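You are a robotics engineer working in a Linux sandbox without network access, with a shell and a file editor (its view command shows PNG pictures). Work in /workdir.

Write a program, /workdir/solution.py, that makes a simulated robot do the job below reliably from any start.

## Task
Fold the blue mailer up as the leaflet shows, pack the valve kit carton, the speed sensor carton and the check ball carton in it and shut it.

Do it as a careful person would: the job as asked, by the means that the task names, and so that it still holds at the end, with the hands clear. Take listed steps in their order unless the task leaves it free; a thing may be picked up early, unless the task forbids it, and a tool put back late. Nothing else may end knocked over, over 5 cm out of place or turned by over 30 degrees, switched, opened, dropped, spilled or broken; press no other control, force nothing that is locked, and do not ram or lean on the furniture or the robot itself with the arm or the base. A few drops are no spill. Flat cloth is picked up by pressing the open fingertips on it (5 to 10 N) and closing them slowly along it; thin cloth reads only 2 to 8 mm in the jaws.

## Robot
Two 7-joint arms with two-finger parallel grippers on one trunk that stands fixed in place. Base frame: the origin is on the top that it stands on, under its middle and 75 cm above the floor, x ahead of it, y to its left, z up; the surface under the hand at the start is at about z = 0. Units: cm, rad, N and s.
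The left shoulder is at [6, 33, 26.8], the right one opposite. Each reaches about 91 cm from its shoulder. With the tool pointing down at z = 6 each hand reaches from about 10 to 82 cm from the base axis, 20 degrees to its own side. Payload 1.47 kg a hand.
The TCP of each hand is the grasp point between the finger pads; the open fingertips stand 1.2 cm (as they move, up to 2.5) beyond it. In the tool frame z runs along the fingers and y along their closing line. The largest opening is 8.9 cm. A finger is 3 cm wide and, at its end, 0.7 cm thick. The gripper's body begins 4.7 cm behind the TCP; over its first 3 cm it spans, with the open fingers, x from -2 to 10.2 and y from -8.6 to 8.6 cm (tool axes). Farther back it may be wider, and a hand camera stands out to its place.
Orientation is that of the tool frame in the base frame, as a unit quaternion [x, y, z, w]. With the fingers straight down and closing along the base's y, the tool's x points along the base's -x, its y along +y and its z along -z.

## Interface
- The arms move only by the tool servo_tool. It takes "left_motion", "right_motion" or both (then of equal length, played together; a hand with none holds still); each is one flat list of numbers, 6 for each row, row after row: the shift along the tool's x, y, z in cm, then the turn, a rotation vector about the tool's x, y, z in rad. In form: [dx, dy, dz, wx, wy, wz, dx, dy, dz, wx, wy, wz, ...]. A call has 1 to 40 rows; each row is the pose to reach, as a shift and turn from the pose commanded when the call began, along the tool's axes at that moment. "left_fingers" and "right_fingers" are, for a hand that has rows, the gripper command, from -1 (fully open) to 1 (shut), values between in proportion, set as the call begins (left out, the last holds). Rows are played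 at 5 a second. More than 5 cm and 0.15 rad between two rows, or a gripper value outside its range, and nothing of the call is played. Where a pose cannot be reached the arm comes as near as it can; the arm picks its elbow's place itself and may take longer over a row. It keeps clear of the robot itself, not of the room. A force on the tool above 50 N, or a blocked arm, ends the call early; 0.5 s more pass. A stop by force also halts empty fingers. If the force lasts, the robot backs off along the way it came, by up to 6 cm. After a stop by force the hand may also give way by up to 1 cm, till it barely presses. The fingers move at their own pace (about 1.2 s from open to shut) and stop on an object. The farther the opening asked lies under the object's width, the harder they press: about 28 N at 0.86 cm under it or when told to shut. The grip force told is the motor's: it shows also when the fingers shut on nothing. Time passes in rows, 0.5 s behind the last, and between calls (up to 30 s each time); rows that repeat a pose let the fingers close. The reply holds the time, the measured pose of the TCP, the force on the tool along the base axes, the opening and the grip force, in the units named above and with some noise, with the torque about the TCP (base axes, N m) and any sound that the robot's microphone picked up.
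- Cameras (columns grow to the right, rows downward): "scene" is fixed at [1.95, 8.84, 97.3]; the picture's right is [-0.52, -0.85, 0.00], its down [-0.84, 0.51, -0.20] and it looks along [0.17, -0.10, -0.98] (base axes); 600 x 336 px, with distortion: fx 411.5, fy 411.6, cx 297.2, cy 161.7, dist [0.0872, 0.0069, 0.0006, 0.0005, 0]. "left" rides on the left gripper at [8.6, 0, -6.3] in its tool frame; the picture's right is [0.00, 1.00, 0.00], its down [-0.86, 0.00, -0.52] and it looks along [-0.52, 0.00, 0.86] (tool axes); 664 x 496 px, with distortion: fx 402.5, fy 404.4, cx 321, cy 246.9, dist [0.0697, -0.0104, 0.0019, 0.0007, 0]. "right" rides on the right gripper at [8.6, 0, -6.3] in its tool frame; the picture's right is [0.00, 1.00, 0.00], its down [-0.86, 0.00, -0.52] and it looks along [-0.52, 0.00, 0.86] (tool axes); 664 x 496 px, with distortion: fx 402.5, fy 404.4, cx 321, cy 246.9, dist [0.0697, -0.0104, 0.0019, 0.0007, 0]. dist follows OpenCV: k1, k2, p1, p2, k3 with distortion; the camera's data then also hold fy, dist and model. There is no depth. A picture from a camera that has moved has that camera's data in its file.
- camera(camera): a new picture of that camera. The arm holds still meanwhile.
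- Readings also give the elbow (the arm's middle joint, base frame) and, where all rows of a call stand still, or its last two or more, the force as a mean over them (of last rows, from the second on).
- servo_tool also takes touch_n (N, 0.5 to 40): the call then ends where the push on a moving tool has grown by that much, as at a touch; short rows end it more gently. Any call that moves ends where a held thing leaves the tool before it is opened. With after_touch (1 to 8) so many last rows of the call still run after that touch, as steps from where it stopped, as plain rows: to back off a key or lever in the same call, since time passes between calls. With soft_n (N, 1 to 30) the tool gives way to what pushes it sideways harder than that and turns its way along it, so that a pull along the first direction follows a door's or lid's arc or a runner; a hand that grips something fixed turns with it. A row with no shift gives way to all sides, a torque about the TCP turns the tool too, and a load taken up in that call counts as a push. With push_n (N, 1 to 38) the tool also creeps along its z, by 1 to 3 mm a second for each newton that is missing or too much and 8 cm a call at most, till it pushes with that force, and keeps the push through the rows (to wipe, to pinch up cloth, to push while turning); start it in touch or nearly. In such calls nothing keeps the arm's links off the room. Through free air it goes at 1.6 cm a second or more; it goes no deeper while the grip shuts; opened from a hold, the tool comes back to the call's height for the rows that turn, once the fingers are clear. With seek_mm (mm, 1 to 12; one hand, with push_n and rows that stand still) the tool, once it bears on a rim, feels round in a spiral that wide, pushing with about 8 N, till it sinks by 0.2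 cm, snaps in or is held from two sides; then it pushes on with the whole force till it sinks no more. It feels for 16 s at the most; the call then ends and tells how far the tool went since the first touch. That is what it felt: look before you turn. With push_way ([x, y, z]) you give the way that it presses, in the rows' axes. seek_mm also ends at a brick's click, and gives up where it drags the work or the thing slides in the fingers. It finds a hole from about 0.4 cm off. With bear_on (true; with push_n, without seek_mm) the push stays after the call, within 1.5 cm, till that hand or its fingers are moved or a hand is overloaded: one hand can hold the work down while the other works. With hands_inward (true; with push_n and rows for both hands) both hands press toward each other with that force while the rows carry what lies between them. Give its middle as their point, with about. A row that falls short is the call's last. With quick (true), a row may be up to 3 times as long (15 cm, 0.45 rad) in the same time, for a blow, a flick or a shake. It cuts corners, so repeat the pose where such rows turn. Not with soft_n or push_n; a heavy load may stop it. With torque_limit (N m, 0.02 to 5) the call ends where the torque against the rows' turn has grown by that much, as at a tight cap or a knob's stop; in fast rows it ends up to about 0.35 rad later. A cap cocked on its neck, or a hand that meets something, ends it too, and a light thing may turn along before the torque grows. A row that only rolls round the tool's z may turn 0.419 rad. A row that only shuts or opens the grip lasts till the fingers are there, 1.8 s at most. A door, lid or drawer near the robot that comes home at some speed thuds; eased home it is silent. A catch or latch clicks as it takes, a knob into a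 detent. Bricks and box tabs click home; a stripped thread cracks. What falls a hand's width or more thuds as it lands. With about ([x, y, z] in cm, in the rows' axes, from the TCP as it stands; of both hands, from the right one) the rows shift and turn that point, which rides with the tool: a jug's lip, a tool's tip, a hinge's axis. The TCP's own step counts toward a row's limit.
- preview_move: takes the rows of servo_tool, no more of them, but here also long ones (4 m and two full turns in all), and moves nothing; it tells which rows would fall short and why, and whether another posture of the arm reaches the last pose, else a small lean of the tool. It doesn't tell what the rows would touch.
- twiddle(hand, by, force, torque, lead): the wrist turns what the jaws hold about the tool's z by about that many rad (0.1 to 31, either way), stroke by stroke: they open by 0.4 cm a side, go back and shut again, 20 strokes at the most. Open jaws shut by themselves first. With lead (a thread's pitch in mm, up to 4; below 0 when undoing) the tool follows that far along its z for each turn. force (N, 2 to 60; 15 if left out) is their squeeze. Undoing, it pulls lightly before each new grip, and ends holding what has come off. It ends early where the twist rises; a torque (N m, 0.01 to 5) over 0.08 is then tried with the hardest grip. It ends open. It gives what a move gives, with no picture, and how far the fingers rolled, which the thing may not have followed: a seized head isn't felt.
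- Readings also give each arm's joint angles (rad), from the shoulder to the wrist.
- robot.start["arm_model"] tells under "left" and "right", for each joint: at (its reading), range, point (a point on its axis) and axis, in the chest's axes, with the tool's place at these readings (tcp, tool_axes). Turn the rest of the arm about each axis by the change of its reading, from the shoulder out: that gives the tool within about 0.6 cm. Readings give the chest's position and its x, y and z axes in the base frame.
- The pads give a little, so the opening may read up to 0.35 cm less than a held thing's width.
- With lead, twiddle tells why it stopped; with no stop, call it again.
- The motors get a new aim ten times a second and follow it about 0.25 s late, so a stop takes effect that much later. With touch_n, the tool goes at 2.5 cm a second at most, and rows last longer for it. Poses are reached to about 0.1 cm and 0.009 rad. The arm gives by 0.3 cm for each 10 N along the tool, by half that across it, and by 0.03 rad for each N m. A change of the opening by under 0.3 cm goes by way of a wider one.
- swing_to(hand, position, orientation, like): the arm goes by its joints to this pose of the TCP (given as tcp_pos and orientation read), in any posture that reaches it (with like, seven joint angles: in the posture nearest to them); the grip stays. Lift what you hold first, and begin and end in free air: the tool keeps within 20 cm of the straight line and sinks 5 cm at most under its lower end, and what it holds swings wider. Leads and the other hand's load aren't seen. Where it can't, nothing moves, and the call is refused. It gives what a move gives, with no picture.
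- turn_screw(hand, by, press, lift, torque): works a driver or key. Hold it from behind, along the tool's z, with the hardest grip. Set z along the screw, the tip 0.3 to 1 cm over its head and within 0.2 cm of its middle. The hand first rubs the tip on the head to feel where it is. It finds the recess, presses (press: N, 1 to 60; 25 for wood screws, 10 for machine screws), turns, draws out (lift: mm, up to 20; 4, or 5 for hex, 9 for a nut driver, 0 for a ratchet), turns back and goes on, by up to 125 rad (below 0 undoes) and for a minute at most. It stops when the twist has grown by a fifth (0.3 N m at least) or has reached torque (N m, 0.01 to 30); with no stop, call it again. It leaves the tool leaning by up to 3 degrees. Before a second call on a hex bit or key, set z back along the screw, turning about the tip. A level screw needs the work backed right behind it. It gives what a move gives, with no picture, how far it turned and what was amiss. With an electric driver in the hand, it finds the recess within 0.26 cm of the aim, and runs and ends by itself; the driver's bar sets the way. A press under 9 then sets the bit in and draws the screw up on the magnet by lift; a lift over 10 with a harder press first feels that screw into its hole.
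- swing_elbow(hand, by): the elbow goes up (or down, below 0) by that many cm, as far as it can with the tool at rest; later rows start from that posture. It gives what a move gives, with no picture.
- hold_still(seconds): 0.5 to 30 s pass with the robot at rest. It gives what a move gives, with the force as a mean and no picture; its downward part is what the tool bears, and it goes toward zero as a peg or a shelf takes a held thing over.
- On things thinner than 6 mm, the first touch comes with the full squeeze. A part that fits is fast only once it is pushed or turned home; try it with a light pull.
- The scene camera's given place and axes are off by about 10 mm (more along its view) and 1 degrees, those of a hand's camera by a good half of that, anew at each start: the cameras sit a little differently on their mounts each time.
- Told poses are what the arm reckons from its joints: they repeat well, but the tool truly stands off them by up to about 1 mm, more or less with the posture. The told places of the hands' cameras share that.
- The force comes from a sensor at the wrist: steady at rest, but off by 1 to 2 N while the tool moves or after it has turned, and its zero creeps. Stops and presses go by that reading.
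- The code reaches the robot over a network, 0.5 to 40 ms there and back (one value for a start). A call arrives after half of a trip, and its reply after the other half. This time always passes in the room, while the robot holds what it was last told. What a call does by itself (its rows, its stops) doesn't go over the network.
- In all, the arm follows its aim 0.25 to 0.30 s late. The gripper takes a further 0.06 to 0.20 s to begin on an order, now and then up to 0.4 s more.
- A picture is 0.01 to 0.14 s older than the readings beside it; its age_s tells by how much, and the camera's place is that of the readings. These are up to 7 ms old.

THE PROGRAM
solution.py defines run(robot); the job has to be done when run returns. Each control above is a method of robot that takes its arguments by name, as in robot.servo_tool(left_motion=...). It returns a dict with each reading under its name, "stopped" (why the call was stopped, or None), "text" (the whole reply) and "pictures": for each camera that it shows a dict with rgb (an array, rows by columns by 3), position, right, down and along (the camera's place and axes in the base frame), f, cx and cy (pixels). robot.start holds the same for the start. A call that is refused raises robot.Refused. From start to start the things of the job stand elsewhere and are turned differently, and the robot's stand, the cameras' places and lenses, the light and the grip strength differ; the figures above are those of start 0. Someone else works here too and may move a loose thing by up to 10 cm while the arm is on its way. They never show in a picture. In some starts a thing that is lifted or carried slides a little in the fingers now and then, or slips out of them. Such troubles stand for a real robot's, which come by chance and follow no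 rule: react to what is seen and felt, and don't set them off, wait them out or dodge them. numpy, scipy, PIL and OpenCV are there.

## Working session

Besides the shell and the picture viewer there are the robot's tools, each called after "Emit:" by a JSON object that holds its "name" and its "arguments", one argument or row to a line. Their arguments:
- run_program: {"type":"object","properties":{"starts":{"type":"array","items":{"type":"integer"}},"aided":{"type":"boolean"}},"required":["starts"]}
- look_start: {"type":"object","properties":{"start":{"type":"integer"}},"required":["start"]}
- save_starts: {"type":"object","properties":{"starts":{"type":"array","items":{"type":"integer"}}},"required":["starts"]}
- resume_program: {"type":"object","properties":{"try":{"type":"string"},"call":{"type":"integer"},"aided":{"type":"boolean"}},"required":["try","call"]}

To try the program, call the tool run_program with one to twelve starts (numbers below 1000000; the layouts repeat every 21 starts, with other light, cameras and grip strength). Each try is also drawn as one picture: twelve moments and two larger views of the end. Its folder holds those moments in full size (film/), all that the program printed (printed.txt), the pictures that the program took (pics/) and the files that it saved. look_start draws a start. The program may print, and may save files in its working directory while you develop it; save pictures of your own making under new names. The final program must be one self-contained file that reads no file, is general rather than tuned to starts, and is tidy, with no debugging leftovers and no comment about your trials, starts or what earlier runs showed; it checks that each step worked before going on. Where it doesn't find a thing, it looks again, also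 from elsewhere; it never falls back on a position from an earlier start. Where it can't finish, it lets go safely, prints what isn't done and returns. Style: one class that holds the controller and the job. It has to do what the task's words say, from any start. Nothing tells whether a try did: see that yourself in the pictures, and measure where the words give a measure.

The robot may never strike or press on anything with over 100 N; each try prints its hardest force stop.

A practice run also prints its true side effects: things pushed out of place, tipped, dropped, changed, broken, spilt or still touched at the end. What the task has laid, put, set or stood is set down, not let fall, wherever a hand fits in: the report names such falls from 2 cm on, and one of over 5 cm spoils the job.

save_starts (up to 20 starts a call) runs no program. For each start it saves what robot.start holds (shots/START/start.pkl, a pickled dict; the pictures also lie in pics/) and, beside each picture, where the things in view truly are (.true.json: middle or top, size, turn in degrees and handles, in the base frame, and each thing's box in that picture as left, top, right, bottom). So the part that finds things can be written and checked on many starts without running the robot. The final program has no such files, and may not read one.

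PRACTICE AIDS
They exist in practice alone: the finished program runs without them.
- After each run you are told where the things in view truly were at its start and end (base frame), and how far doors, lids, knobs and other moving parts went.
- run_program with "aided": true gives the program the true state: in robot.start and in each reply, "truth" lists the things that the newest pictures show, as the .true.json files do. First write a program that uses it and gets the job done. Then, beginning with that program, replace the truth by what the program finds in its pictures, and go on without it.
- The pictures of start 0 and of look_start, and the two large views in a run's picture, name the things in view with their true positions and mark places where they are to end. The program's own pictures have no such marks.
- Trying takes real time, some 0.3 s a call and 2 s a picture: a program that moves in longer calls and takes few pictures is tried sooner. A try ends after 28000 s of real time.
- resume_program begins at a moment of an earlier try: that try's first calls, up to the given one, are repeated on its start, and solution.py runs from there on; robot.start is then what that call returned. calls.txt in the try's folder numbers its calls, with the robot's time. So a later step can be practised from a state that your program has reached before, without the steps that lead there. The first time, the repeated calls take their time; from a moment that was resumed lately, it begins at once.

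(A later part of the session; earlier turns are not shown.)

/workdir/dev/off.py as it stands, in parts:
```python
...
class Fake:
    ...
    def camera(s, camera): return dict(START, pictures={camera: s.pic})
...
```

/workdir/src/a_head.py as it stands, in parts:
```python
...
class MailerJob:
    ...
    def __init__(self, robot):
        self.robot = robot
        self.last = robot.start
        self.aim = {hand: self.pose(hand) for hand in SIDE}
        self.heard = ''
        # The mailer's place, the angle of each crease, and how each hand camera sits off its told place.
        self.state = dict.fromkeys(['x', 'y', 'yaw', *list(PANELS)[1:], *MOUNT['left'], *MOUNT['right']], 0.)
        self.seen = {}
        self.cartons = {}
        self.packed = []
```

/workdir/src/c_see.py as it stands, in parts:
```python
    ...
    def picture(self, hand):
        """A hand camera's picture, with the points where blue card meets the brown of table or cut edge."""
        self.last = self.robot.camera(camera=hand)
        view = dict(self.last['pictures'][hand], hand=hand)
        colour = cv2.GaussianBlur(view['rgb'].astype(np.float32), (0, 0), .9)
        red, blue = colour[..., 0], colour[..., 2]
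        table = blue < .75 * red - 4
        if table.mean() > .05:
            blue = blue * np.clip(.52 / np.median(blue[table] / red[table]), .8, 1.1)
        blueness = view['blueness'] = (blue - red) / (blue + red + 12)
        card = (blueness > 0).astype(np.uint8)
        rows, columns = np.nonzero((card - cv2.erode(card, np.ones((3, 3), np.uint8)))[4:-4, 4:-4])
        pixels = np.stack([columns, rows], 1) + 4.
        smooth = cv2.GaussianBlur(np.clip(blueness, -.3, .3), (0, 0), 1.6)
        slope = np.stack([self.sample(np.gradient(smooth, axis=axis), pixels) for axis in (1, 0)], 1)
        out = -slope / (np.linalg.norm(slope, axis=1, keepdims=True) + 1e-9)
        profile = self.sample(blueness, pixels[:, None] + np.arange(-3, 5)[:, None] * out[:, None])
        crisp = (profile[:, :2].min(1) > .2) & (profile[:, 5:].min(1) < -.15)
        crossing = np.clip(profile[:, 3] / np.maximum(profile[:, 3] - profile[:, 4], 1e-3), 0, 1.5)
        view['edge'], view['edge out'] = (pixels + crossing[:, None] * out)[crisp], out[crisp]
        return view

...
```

```bash
cd /workdir && cat dev/wrap.py dev/full.py dev/b dev/l dev/off.py dev/m.py
```

```text
# ---- dev wrapper
import json as _json, sys as _sys, time as _time, traceback as _tb
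np.set_printoptions(precision=2, suppress=True, linewidth=220)
_log = open('log.txt', 'w')
def log(*a): print(*a, file=_log, flush=True)
def _short(n):
    n = n.replace('blue mailer ', '').replace('tuck ', '').replace('lid wing', 'wing').replace('wall top', 'strip').replace(' wall', '').replace(' carton', '')
    return n
class Spy:
    def __init__(s, robot): s.r = robot; s.start = robot.start; s.Refused = robot.Refused; s.n = 0; s.T = {}; s.job = None; s.fresh = []
    def __getattr__(s, name):
        f = getattr(s.r, name)
        def call(**kw):
            s.n += 1
            r = f(**kw)
            t = r.get('truth')
            if name == 'camera':
                s.fresh = []
                if t:
                    t = t['things'] if isinstance(t, dict) else t
                    for x in t: s.T[_short(x['name'])] = x; s.fresh.append(_short(x['name']))
                _json.dump({'truth': t, 'state': {k: float(v) for k, v in s.job.state.items()}}, open('t%03d.json' % s.n, 'w'))
            elif name in ('servo_tool', 'swing_to'):
                fr = _sys._getframe(1); names = []
                while fr:
                    if fr.f_code.co_name not in ('play', 'go', 'by', 'run', '<module>') and 'self' in fr.f_locals and isinstance(fr.f_locals['self'], MailerJob): names.append('%s:%d' % (fr.f_code.co_name, fr.f_lineno))
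                    fr = fr.f_back
                o, M = s.job.frame()
                for h in SIDE:
                    if h + '_motion' not in kw and kw.get('hand') != h: continue
                    p = vec(*r[h + '_tcp_pos']); R = Rotation.from_quat(r[h + '_orientation']).as_matrix(); g = r[h + '_finger_gap']
                    err = ''
                    if h + '_motion' in kw:
                        a, A = s.job.aim[h]; m = kw[h + '_motion'][-6:]; e = np.linalg.norm(a + A @ m[:3] - p)
                        er = np.degrees(np.linalg.norm(Rotation.from_matrix(R.T @ A @ Rotation.from_rotvec(m[3:]).as_matrix()).as_rotvec()))
                        if (e > .35 or er > 2) and not r['stopped'] and 'push_n' not in kw: err = 'ERR %.1f/%.0f J%s' % (e, er, vec(*r[h + '_joint angles']))
                    extra = [l[:160] for l in r['text'].split('\n') if not l.startswith(('stop', 't:', 'left_', 'right_', 'chest', 'left joints', 'right joints', 'truth'))]
                    log(' ', s.n, '<'.join(names[:2]), h[0], np.round(M.T @ (p + R @ fingertip(g) - o), 2), 'F', np.round(M.T @ vec(*r[h + '_ft_force']), 0), 'g', g, err,
                        ('J%s' % np.round(vec(*r[h + '_joint angles']), 1)) if names and names[0].startswith(('travel', 'settle')) else '',
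                        (r['stopped'] or '').replace('the force on the tool changed by as much as', 'TOUCH')[:110], *extra)
            return r
        return call
_PIV = {'flap': (22.16, 0), 'lid': (11.7, 0), 'back': (5.4, 0), 'front': (-5.4, 0)}
for _h, _s in SIDE.items():
    _PIV.update({_h + ' outer': (0, 9.3 * _s), _h + ' inner': (0, 16.32 * _s), _h + ' strip': (0, 15.64 * _s), _h + ' wing': (16.78, 8.2 * _s), _h + ' back ear': (8.62, 9 * _s), _h + ' front ear': (-8.62, 9 * _s)})
def _ab(n): return n.replace('left ', 'L').replace('right ', 'R').replace('front ear', 'fe').replace('back ear', 'be')
class Dev(MailerJob):
    scene = False
    def __init__(s, robot):
        spy = Spy(robot); spy.job = s; MailerJob.__init__(s, spy); s.fresh = set()
    def picture(s, hand):
        v = MailerJob.picture(s, hand); s.fresh |= set(s.robot.fresh); return v
    def report(s, tag, views, ok):
        T = s.robot.T; st = s.state; e = []; a = []
        if s.scene and T: s.robot.r.camera  # noqa
        for n in list(PANELS)[1:]:
            t = T.get(n) if n in s.fresh else None
            if t and n in ('front', 'back') or t and n.endswith('outer') or t and not st['back']:
                e.append(s.local(s.place(st, [list(PANELS).index(n)], vec(*_PIV[n], 0)[None])[0]) - s.local(vec(*t['pivot'])))
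            if st[n] or (t and abs(t['now']) > 3): a.append('%s %.0f%s%s' % (_ab(n), st[n], '/%.0f' % t['now'] if t else '', '' if s.seen.get(n, 0) > 3 else '?'))
        log('*', s.robot.n, tag, 'OK' if ok else 'FAILED', s.agreement(views, st), vec(st['x'], st['y'], st['yaw']), 'err', np.mean(e, 0)[:2] if e else '', ', '.join(a)); s.fresh = set()
    def locate(s, views, creases):
        ok = MailerJob.locate(s, views, creases); s.report('locate', views, ok); return ok
    def calibrate(s, views):
        ok = MailerJob.calibrate(s, views); s.report('calibrate %s' % vec(*(s.state[n] for h in SIDE for n in MOUNT[h])), views, ok); return ok
    def note_cartons(s, views):
        r = MailerJob.note_cartons(s, views); T = s.robot.T
        log('*', s.robot.n, 'cartons', *['%s %s %.0f m%.2f%s %s' % (n[:5], c['place'], c['yaw'], c['misfit'], ' SIDE' * int(c['size'][2] > 2), 'e%.1f z%.1f' % (np.linalg.norm(c['place'] - T[n]['centre'][:2]), T[n]['centre'][2]) if n in T else '') for n, c in s.cartons.items() if n in r]); return r
    def steps(s):
        def wrapped(k, name, f):
            def g():
                log('=====', k, name, 'call', s.robot.n, 't', s.last['t'], _time.strftime('%T'))
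                pickle.dump({k: getattr(s, k) for k in ('state', 'cartons', 'packed', 'seen', 'aim')} | {'n': s.robot.n + s.n0}, open('step%02d.pkl' % k, 'wb'))
                try: f()
                except BaseException as e: log('!!!!!', repr(e), _tb.format_exc() if not isinstance(e, Trouble) else ''); raise
            return name, g
        return [wrapped(k, *x) for k, x in enumerate(MailerJob.steps(s))][s.first:s.stop]
    first, stop, n0 = 0, None, 0
import pickle
def run(robot):
    j = Dev(robot); j.run(); log('end', j.last['t'], _time.strftime('%T'))
#!/bin/bash
# dev/b            -> final solution.py ; dev/b dev [file] -> with logging wrapper and run() from file/stdin
cd /workdir
if [ -z "$1" ]; then cat src/*.py > solution.py; else cat src/*.py dev/wrap.py > solution.py; if [ -n "$2" ]; then cat $2 >> solution.py; else cat >> solution.py; fi; fi
python3 -m py_compile solution.py
#!/bin/bash
d=$(ls -d /workdir/runs/* | tail -1); echo $d; date +%T; cat $d/log.txt | ${1:-cat}
"""offline access to the program's vision on saved pictures"""
import glob, json, pickle, sys, types, os, time
import numpy as np, cv2
from PIL import Image
np.set_printoptions(precision=2, suppress=True, linewidth=220)
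P = types.ModuleType('P'); exec(compile(''.join(open(f).read() for f in sorted(glob.glob('/workdir/src/*.py'))), 'prog', 'exec'), P.__dict__)
START = pickle.load(open('/workdir/shots/0/start.pkl', 'rb'))
def load(f):
    c = json.load(open(f[:-4] + '.json')); c = {k: (np.array(v) if isinstance(v, list) else v) for k, v in c.items()}
    c['rgb'] = np.array(Image.open(f).convert('RGB')); return c
class Fake:
    start = START
    def camera(s, camera): return dict(START, pictures={camera: s.pic})
def job(): return P.MailerJob(Fake())
def short(n): return n.replace('blue mailer ', '').replace('tuck ', '').replace('lid wing', 'wing').replace('wall top', 'strip').replace(' wall', '').replace(' carton', '')
def view(j, f):
    j.robot.pic = load(f); v = j.picture('left' if 'left' in os.path.basename(f) else 'right'); v['file'] = f
    run = os.path.dirname(os.path.dirname(f)); ts = sorted(glob.glob(run + '/t[0-9]*.json')); fs = files(os.path.basename(run))
    if ts and f in fs[-len(ts):]:
        t = ts[fs[-len(ts):].index(f)]; v['call'] = int(os.path.basename(t)[1:-5])
        d = json.load(open(t)); v['T'] = {short(x['name']): x for x in d['truth'] or []}; v['state'] = d['state']
    return v
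def files(run): return sorted(f for f in glob.glob('/workdir/runs/%s/pics/*.png' % run) if 'scene' not in f and '/000_' not in f)
def draw(j, v, state, scale=1.):
    im = cv2.resize(v['rgb'], None, fx=scale, fy=scale, interpolation=cv2.INTER_CUBIC)
    for p in v['edge']: im[int((p[1] + .5) * scale), int((p[0] + .5) * scale)] = (255, 255, 255)
    shown, pts, out, free = j.outline(v, state)
    for p, f in zip(j.project(v, state, j.place(state, P.RIM_PANEL[shown], pts)), free):
        cv2.circle(im, tuple(int(x) for x in (p + .5) * scale * 16 - 8), 24, (255, 0, 0) if f else (0, 255, 0), -1, cv2.LINE_AA, 4)
    cv2.putText(im, os.path.basename(v['file'])[:-4], (3, 14), 0, .5, (255, 255, 0), 1)
    return im
def sheet(ims, cols=2, f='/workdir/tmp/m.png'):
    ims = ims + [0 * ims[0]] * (-len(ims) % cols)
    Image.fromarray(np.vstack([np.hstack(ims[i:i + cols]) for i in range(0, len(ims), cols)])).save(f)
import sys,glob,os,numpy as np
from PIL import Image, ImageDraw
# usage: m.py run cols scale idx...   (idx into the pictures the program took, sorted; negative from end; 'all')
run=sorted(glob.glob('runs/%s*'%sys.argv[1]))[-1] if sys.argv[1]!='-' else sorted(glob.glob('runs/*'))[-1]
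cols=int(sys.argv[2]); sc=float(sys.argv[3])
fs=sorted(f for f in glob.glob(run+'/pics/*.png') if not os.path.basename(f).startswith('000'))
sel=[]
for a in sys.argv[4:]:
    if a=='all': sel+=fs
    elif a in('left','right','scene'): sel+=[f for f in fs if a in f]
    elif a=='hand': sel+=[f for f in fs if 'scene' not in f]
    elif ':' in a:
        i,j=a.split(':'); sel+=fs[int(i) if i else None:int(j) if j else None]
    else: sel.append(fs[int(a)])
ims=[Image.open(f).convert('RGB') for f in sel]
W=int(max(i.width for i in ims)*sc);H=int(max(i.height for i in ims)*sc)
out=Image.new('RGB',(W*cols,H*((len(ims)+cols-1)//cols)))
for k,(f,i) in enumerate(zip(sel,ims)):
    i=i.resize((int(i.width*sc),int(i.height*sc)),Image.LANCZOS)
    ImageDraw.Draw(i).text((3,3),'%d %s'%(fs.index(f),os.path.basename(f)[:-4]),fill=(255,255,0))
    out.paste(i,(W*(k%cols),H*(k//cols)))
out.save('tmp/m.png'); print(run,len(fs),out.size)
```

```bash
cd /workdir && dev/b dev dev/full.py
```

```text
(no output)
```

Emit:
{"name": "run_program", "arguments": {
  "starts": [21],
  "aided": true
}}

```text
start 21: the program crashed; ended at 17 s after 10 calls; force stops 0; side effects: none; picture: runs/068_start21/film.png
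truly, at the start (base frame, cm): blue mailer middle [13.0, -0.9, 0.2], turned -92.0 degrees; valve kit carton middle [23.6, 23.8, 0.9], turned -110.0 degrees; blue mailer inside top [13.4, -0.9, 0.3], turned -92.0 degrees; speed sensor carton middle [32.5, -20.9, 0.9], turned 63.0 degrees; check ball carton middle [23.1, -22.9, 0.8], turned 168.0 degrees; leaflet middle [51.6, 3.6, 13.3], turned -95.0 degrees; blue mailer tuck flap middle [38.0, -1.7, 0.2], turned to 0.0 degrees (shut 90.0, open 0.0); blue mailer left lid wing middle [30.3, 9.1, 0.2], turned to 0.0 degrees (shut 90.0, open 0.0); blue mailer lid middle [29.9, -1.4, 0.2], turned to 0.0 degrees (shut 90.0, open 0.0); blue mailer right lid wing middle [29.6, -11.9, 0.2], turned to 0.0 degrees (shut 90.0, open 0.0); blue mailer left back ear middle [21.8, 10.2, 0.2], turned to -0.0 degrees (shut 90.0, open 0.0); blue mailer right back ear middle [21.0, -12.5, 0.2], turned to -0.0 degrees (shut 90.0, open 0.0); blue mailer back wall middle [21.6, -1.2, 0.2], turned to -0.0 degrees (shut 90.0, open 0.0); blue mailer right inner wall middle [12.4, -20.3, 0.2], turned to -0.0 degrees (shut 90.0, open 0.0); blue mailer right wall top middle [12.5, -16.9, 0.2], turned to -0.0 degrees (shut 90.0, open 0.0); blue mailer right outer wall middle [12.6, -13.4, 0.2], turned to 0.0 degrees (shut 90.0, open 0.0)
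truly, at the end (base frame, cm): blue mailer middle [13.0, -0.9, 0.2], turned -92.0 degrees; valve kit carton middle [23.6, 23.8, 0.9], turned -110.0 degrees; blue mailer inside top [13.4, -0.9, 0.3], turned -92.0 degrees; speed sensor carton middle [32.5, -20.9, 0.9], turned 63.0 degrees; check ball carton middle [23.1, -22.9, 0.8], turned 168.0 degrees; blue mailer right lid wing middle [29.6, -11.9, 0.2], turned to 0.0 degrees (shut 90.0, open 0.0); blue mailer right back ear middle [21.0, -12.5, 0.2], turned to -0.0 degrees (shut 90.0, open 0.0); blue mailer left back ear middle [21.8, 10.2, 0.2], turned to -0.0 degrees (shut 90.0, open 0.0); blue mailer left lid wing middle [30.3, 9.1, 0.2], turned to 0.0 degrees (shut 90.0, open 0.0); blue mailer left inner wall middle [13.6, 18.5, 0.2], turned to -0.0 degrees (shut 90.0, open 0.0); blue mailer left wall top middle [13.5, 15.1, 0.2], turned to -0.0 degrees (shut 90.0, open 0.0); blue mailer right wall top middle [12.5, -16.9, 0.2], turned to -0.0 degrees (shut 90.0, open 0.0); blue mailer left outer wall middle [13.4, 11.6, 0.2], turned to 0.0 degrees (shut 90.0, open 0.0); blue mailer right outer wall middle [12.6, -13.4, 0.2], turned to 0.0 degrees (shut 90.0, open 0.0); blue mailer right inner wall middle [12.4, -20.3, 0.2], turned to -0.0 degrees (shut 90.0, open 0.0); blue mailer lid middle [29.9, -1.4, 0.2], turned to 0.0 degrees (shut 90.0, open 0.0)
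truly, parts that move: blue mailer tuck flap turns from 90 (shut) to 0 (open) degrees: 0 at the start, 0 to 0 on the way, 0 at the end; blue mailer left lid wing turns from 90 (shut) to 0 (open) degrees: 0 at the start, 0 to 0 on the way, 0 at the end; blue mailer lid turns from 90 (shut) to 0 (open) degrees: 0 at the start, 0 to 0 on the way, 0 at the end; blue mailer right lid wing turns from 90 (shut) to 0 (open) degrees: 0 at the start, 0 to 0 on the way, 0 at the end; blue mailer left back ear turns from 90 (shut) to 0 (open) degrees: -0 at the start, -0 to -0 on the way, -0 at the end; blue mailer right back ear turns from 90 (shut) to 0 (open) degrees: -0 at the start, -0 to -0 on the way, -0 at the end; blue mailer back wall turns from 90 (shut) to 0 (open) degrees: -0 at the start, -0 to -0 on the way, -0 at the end; blue mailer right inner wall turns from 90 (shut) to 0 (open) degrees: -0 at the start, -0 to -0 on the way, -0 at the end
Traceback (most recent call last):
  File "solution.py", line 1323, in run
    j = Dev(robot); j.run(); log('end', j.last['t'], _time.strftime('%T'))
                    ~~~~~^^
  File "solution.py", line 1232, in run
    step()
    ~~~~^^
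  File "solution.py", line 1314, in g
    log('=====', k, name, 'call', s.robot.n, 't', s.last['t'], _time.strftime('%T'))
                                                  ~~~~~~^^^^^
KeyError: 't'
```

```bash
cd /workdir && python3 - <<'EOF'
import re
p='src/c_see.py'; s=open(p).read()
s=s.replace("""        self.last = self.robot.camera(camera=hand)
        view = dict(self.last['pictures'][hand], hand=hand)
""","""        view = dict(self.robot.camera(camera=hand)['pictures'][hand], hand=hand)
""")
open(p,'w').write(s)
p='src/a_head.py'; s=open(p).read()
s=s.replace("        self.packed = []\n","        self.packed = []\n        self.flap_grip = 0.\n")
open(p,'w').write(s)
EOF
dev/b dev dev/full.py; dev/l "cut -c1-200"
```

```text
/workdir/runs/068_start21
13:57:12
===== 0 find the things call 0 t 0.0 13:56:33
  1 settle_posture:257<survey:771 r [ 31.94 -25.25  27.49] F [ 0. -0.  0.] g 0.53  J[ 1.2 -0.9 -0.6  2.4 -0.5  1.6 -2.3] 
  2 settle_posture:259<survey:771 r [ 31.98 -24.    29.59] F [ 3. -3. -2.] g 0.0  J[ 0.3 -0.7  0.   2.4  0.   1.5  0.3] 
  3 settle_posture:257<survey:771 l [31.97 16.03 27.53] F [-0.  0. -0.] g 0.0  J[ 0.5 -0.6  0.1  2.4  0.   1.4 -2.6] 
  4 settle_posture:259<survey:771 l [32.03 23.99 29.58] F [ 1. -0.  0.] g 0.0  J[ 0.3 -0.7  0.   2.4  0.   1.5  0.3] 
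  5 travel_both:250<survey:774 l [35.   24.04 29.57] F [ 0. -0.  0.] g 0.0  J[ 0.3 -0.6  0.   2.3 -0.   1.4  0.3] 
  5 travel_both:250<survey:774 r [ 35.02 -24.01  29.58] F [ 3. -2. -2.] g 0.0  J[ 0.3 -0.6  0.   2.3  0.   1.4  0.3] 
  8 travel_both:250<survey:774 l [25.93 17.05 25.52] F [ 0. -0.  0.] g 0.0  J[ 0.  -0.9  0.4  2.5  0.3  1.5  1.9] 
  8 travel_both:250<survey:774 r [ 26.01 -16.95  25.54] F [ 2. -2. -2.] g 0.0  J[ 0.  -0.9  0.5  2.5  0.3  1.5  1.9] 
* 10 calibrate [-0.1   0.04 -0.23  0.59 -0.24  0.31 -0.47  0.63 -0.25 -0.29 -0.55  0.6 ] OK (767, 16) [13.15 -0.85 -1.85] err [0.16 0.05] 
* 10 cartons valve [23.64 23.79] 70 m0.05 e0.0 z0.9 check [ 23.25 -22.79] 169 m0.03 e0.2 z0.8 speed [ 32.48 -20.88] 64 m0.03 e0.0 z0.9
```

Emit:
{"name": "run_program", "arguments": {
  "starts": [21],
  "aided": true
}}

```text
start 21: the program ran to its end; ended at 651 s after 308 calls; force stops 1, the hardest at 50 N; side effects: none; picture: runs/069_start21/film.png
truly, at the start (base frame, cm): blue mailer middle [13.0, -0.9, 0.2], turned -92.0 degrees; valve kit carton middle [23.6, 23.8, 0.9], turned -110.0 degrees; blue mailer inside top [13.4, -0.9, 0.3], turned -92.0 degrees; speed sensor carton middle [32.5, -20.9, 0.9], turned 63.0 degrees; check ball carton middle [23.1, -22.9, 0.8], turned 168.0 degrees; leaflet middle [51.6, 3.6, 13.3], turned -95.0 degrees; blue mailer tuck flap middle [38.0, -1.7, 0.2], turned to 0.0 degrees (shut 90.0, open 0.0); blue mailer left lid wing middle [30.3, 9.1, 0.2], turned to 0.0 degrees (shut 90.0, open 0.0); blue mailer lid middle [29.9, -1.4, 0.2], turned to 0.0 degrees (shut 90.0, open 0.0); blue mailer right lid wing middle [29.6, -11.9, 0.2], turned to 0.0 degrees (shut 90.0, open 0.0); blue mailer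 left back ear middle [21.8, 10.2, 0.2], turned to -0.0 degrees (shut 90.0, open 0.0); blue mailer right back ear middle [21.0, -12.5, 0.2], turned to -0.0 degrees (shut 90.0, open 0.0); blue mailer back wall middle [21.6, -1.2, 0.2], turned to -0.0 degrees (shut 90.0, open 0.0); blue mailer right inner wall middle [12.4, -20.3, 0.2], turned to -0.0 degrees (shut 90.0, open 0.0); blue mailer right wall top middle [12.5, -16.9, 0.2], turned to -0.0 degrees (shut 90.0, open 0.0); blue mailer right outer wall middle [12.6, -13.4, 0.2], turned to 0.0 degrees (shut 90.0, open 0.0)
truly, at the end (base frame, cm): blue mailer middle [24.9, 0.0, 0.2], turned -90.0 degrees; valve kit carton middle [25.8, 5.4, 1.2], turned -1.0 degrees; blue mailer inside top [25.3, 0.0, 0.3], turned -90.0 degrees; speed sensor carton middle [25.5, -5.3, 1.2], turned -180.0 degrees; check ball carton middle [25.5, 0.1, 1.1], turned -1.0 degrees; blue mailer tuck flap middle [30.4, 0.0, 19.7], turned to 4.1 degrees (shut 90.0, open 0.0); blue mailer left lid wing middle [29.0, 9.9, 11.7], turned to 42.3 degrees (shut 90.0, open 0.0); blue mailer lid middle [30.5, 0.0, 11.7], turned to 0.7 degrees (shut 90.0, open 0.0); blue mailer right lid wing middle [30.5, -10.6, 11.7], turned to 0.3 degrees (shut 90.0, open 0.0); blue mailer right wall top middle [24.9, -9.0, 6.5], turned to 79.9 degrees (shut 90.0, open 0.0); blue mailer left wall top middle [25.0, 9.0, 6.5], turned to 81.2 degrees (shut 90.0, open 0.0); blue mailer right inner wall middle [24.9, -8.7, 3.5], turned to 99.3 degrees (shut 90.0, open 0.0); blue mailer left back ear middle [28.1, 9.0, 3.2], turned to 89.5 degrees (shut 90.0, open 0.0); blue mailer right outer wall middle [24.9, -9.4, 3.3], turned to 89.6 degrees (shut 90.0, open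 0.0); blue mailer front wall middle [19.6, 0.0, 3.3], turned to 91.2 degrees (shut 90.0, open 0.0); blue mailer left inner wall middle [25.0, 8.6, 3.5], turned to 98.0 degrees (shut 90.0, open 0.0)
truly, parts that move: blue mailer tuck flap turns from 90 (shut) to 0 (open) degrees: 0 at the start, 0 to 89.2 on the way, 4.1 at the end; blue mailer left lid wing turns from 90 (shut) to 0 (open) degrees: 0 at the start, 0 to 79.6 on the way, 42.3 at the end; blue mailer lid turns from 90 (shut) to 0 (open) degrees: 0 at the start, -5.8 to 3.5 on the way, 0.7 at the end; blue mailer right lid wing turns from 90 (shut) to 0 (open) degrees: 0 at the start, 0 to 0.9 on the way, 0.3 at the end; blue mailer left back ear turns from 90 (shut) to 0 (open) degrees: -0 at the start, -28.4 to 146 on the way, 89.5 at the end; blue mailer right back ear turns from 90 (shut) to 0 (open) degrees: -0 at the start, -28.4 to 147.2 on the way, 89.5 at the end; blue mailer back wall turns from 90 (shut) to 0 (open) degrees: -0 at the start, -0.1 to 148 on the way, 88.7 at the end; blue mailer right inner wall turns from 90 (shut) to 0 (open) degrees: -0 at the start, -0 to 109.9 on the way, 99.3 at the end
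Stopped: the left wing was not squeezed on the lid. Not done: fold the wings and the flap, shut the lid.
```

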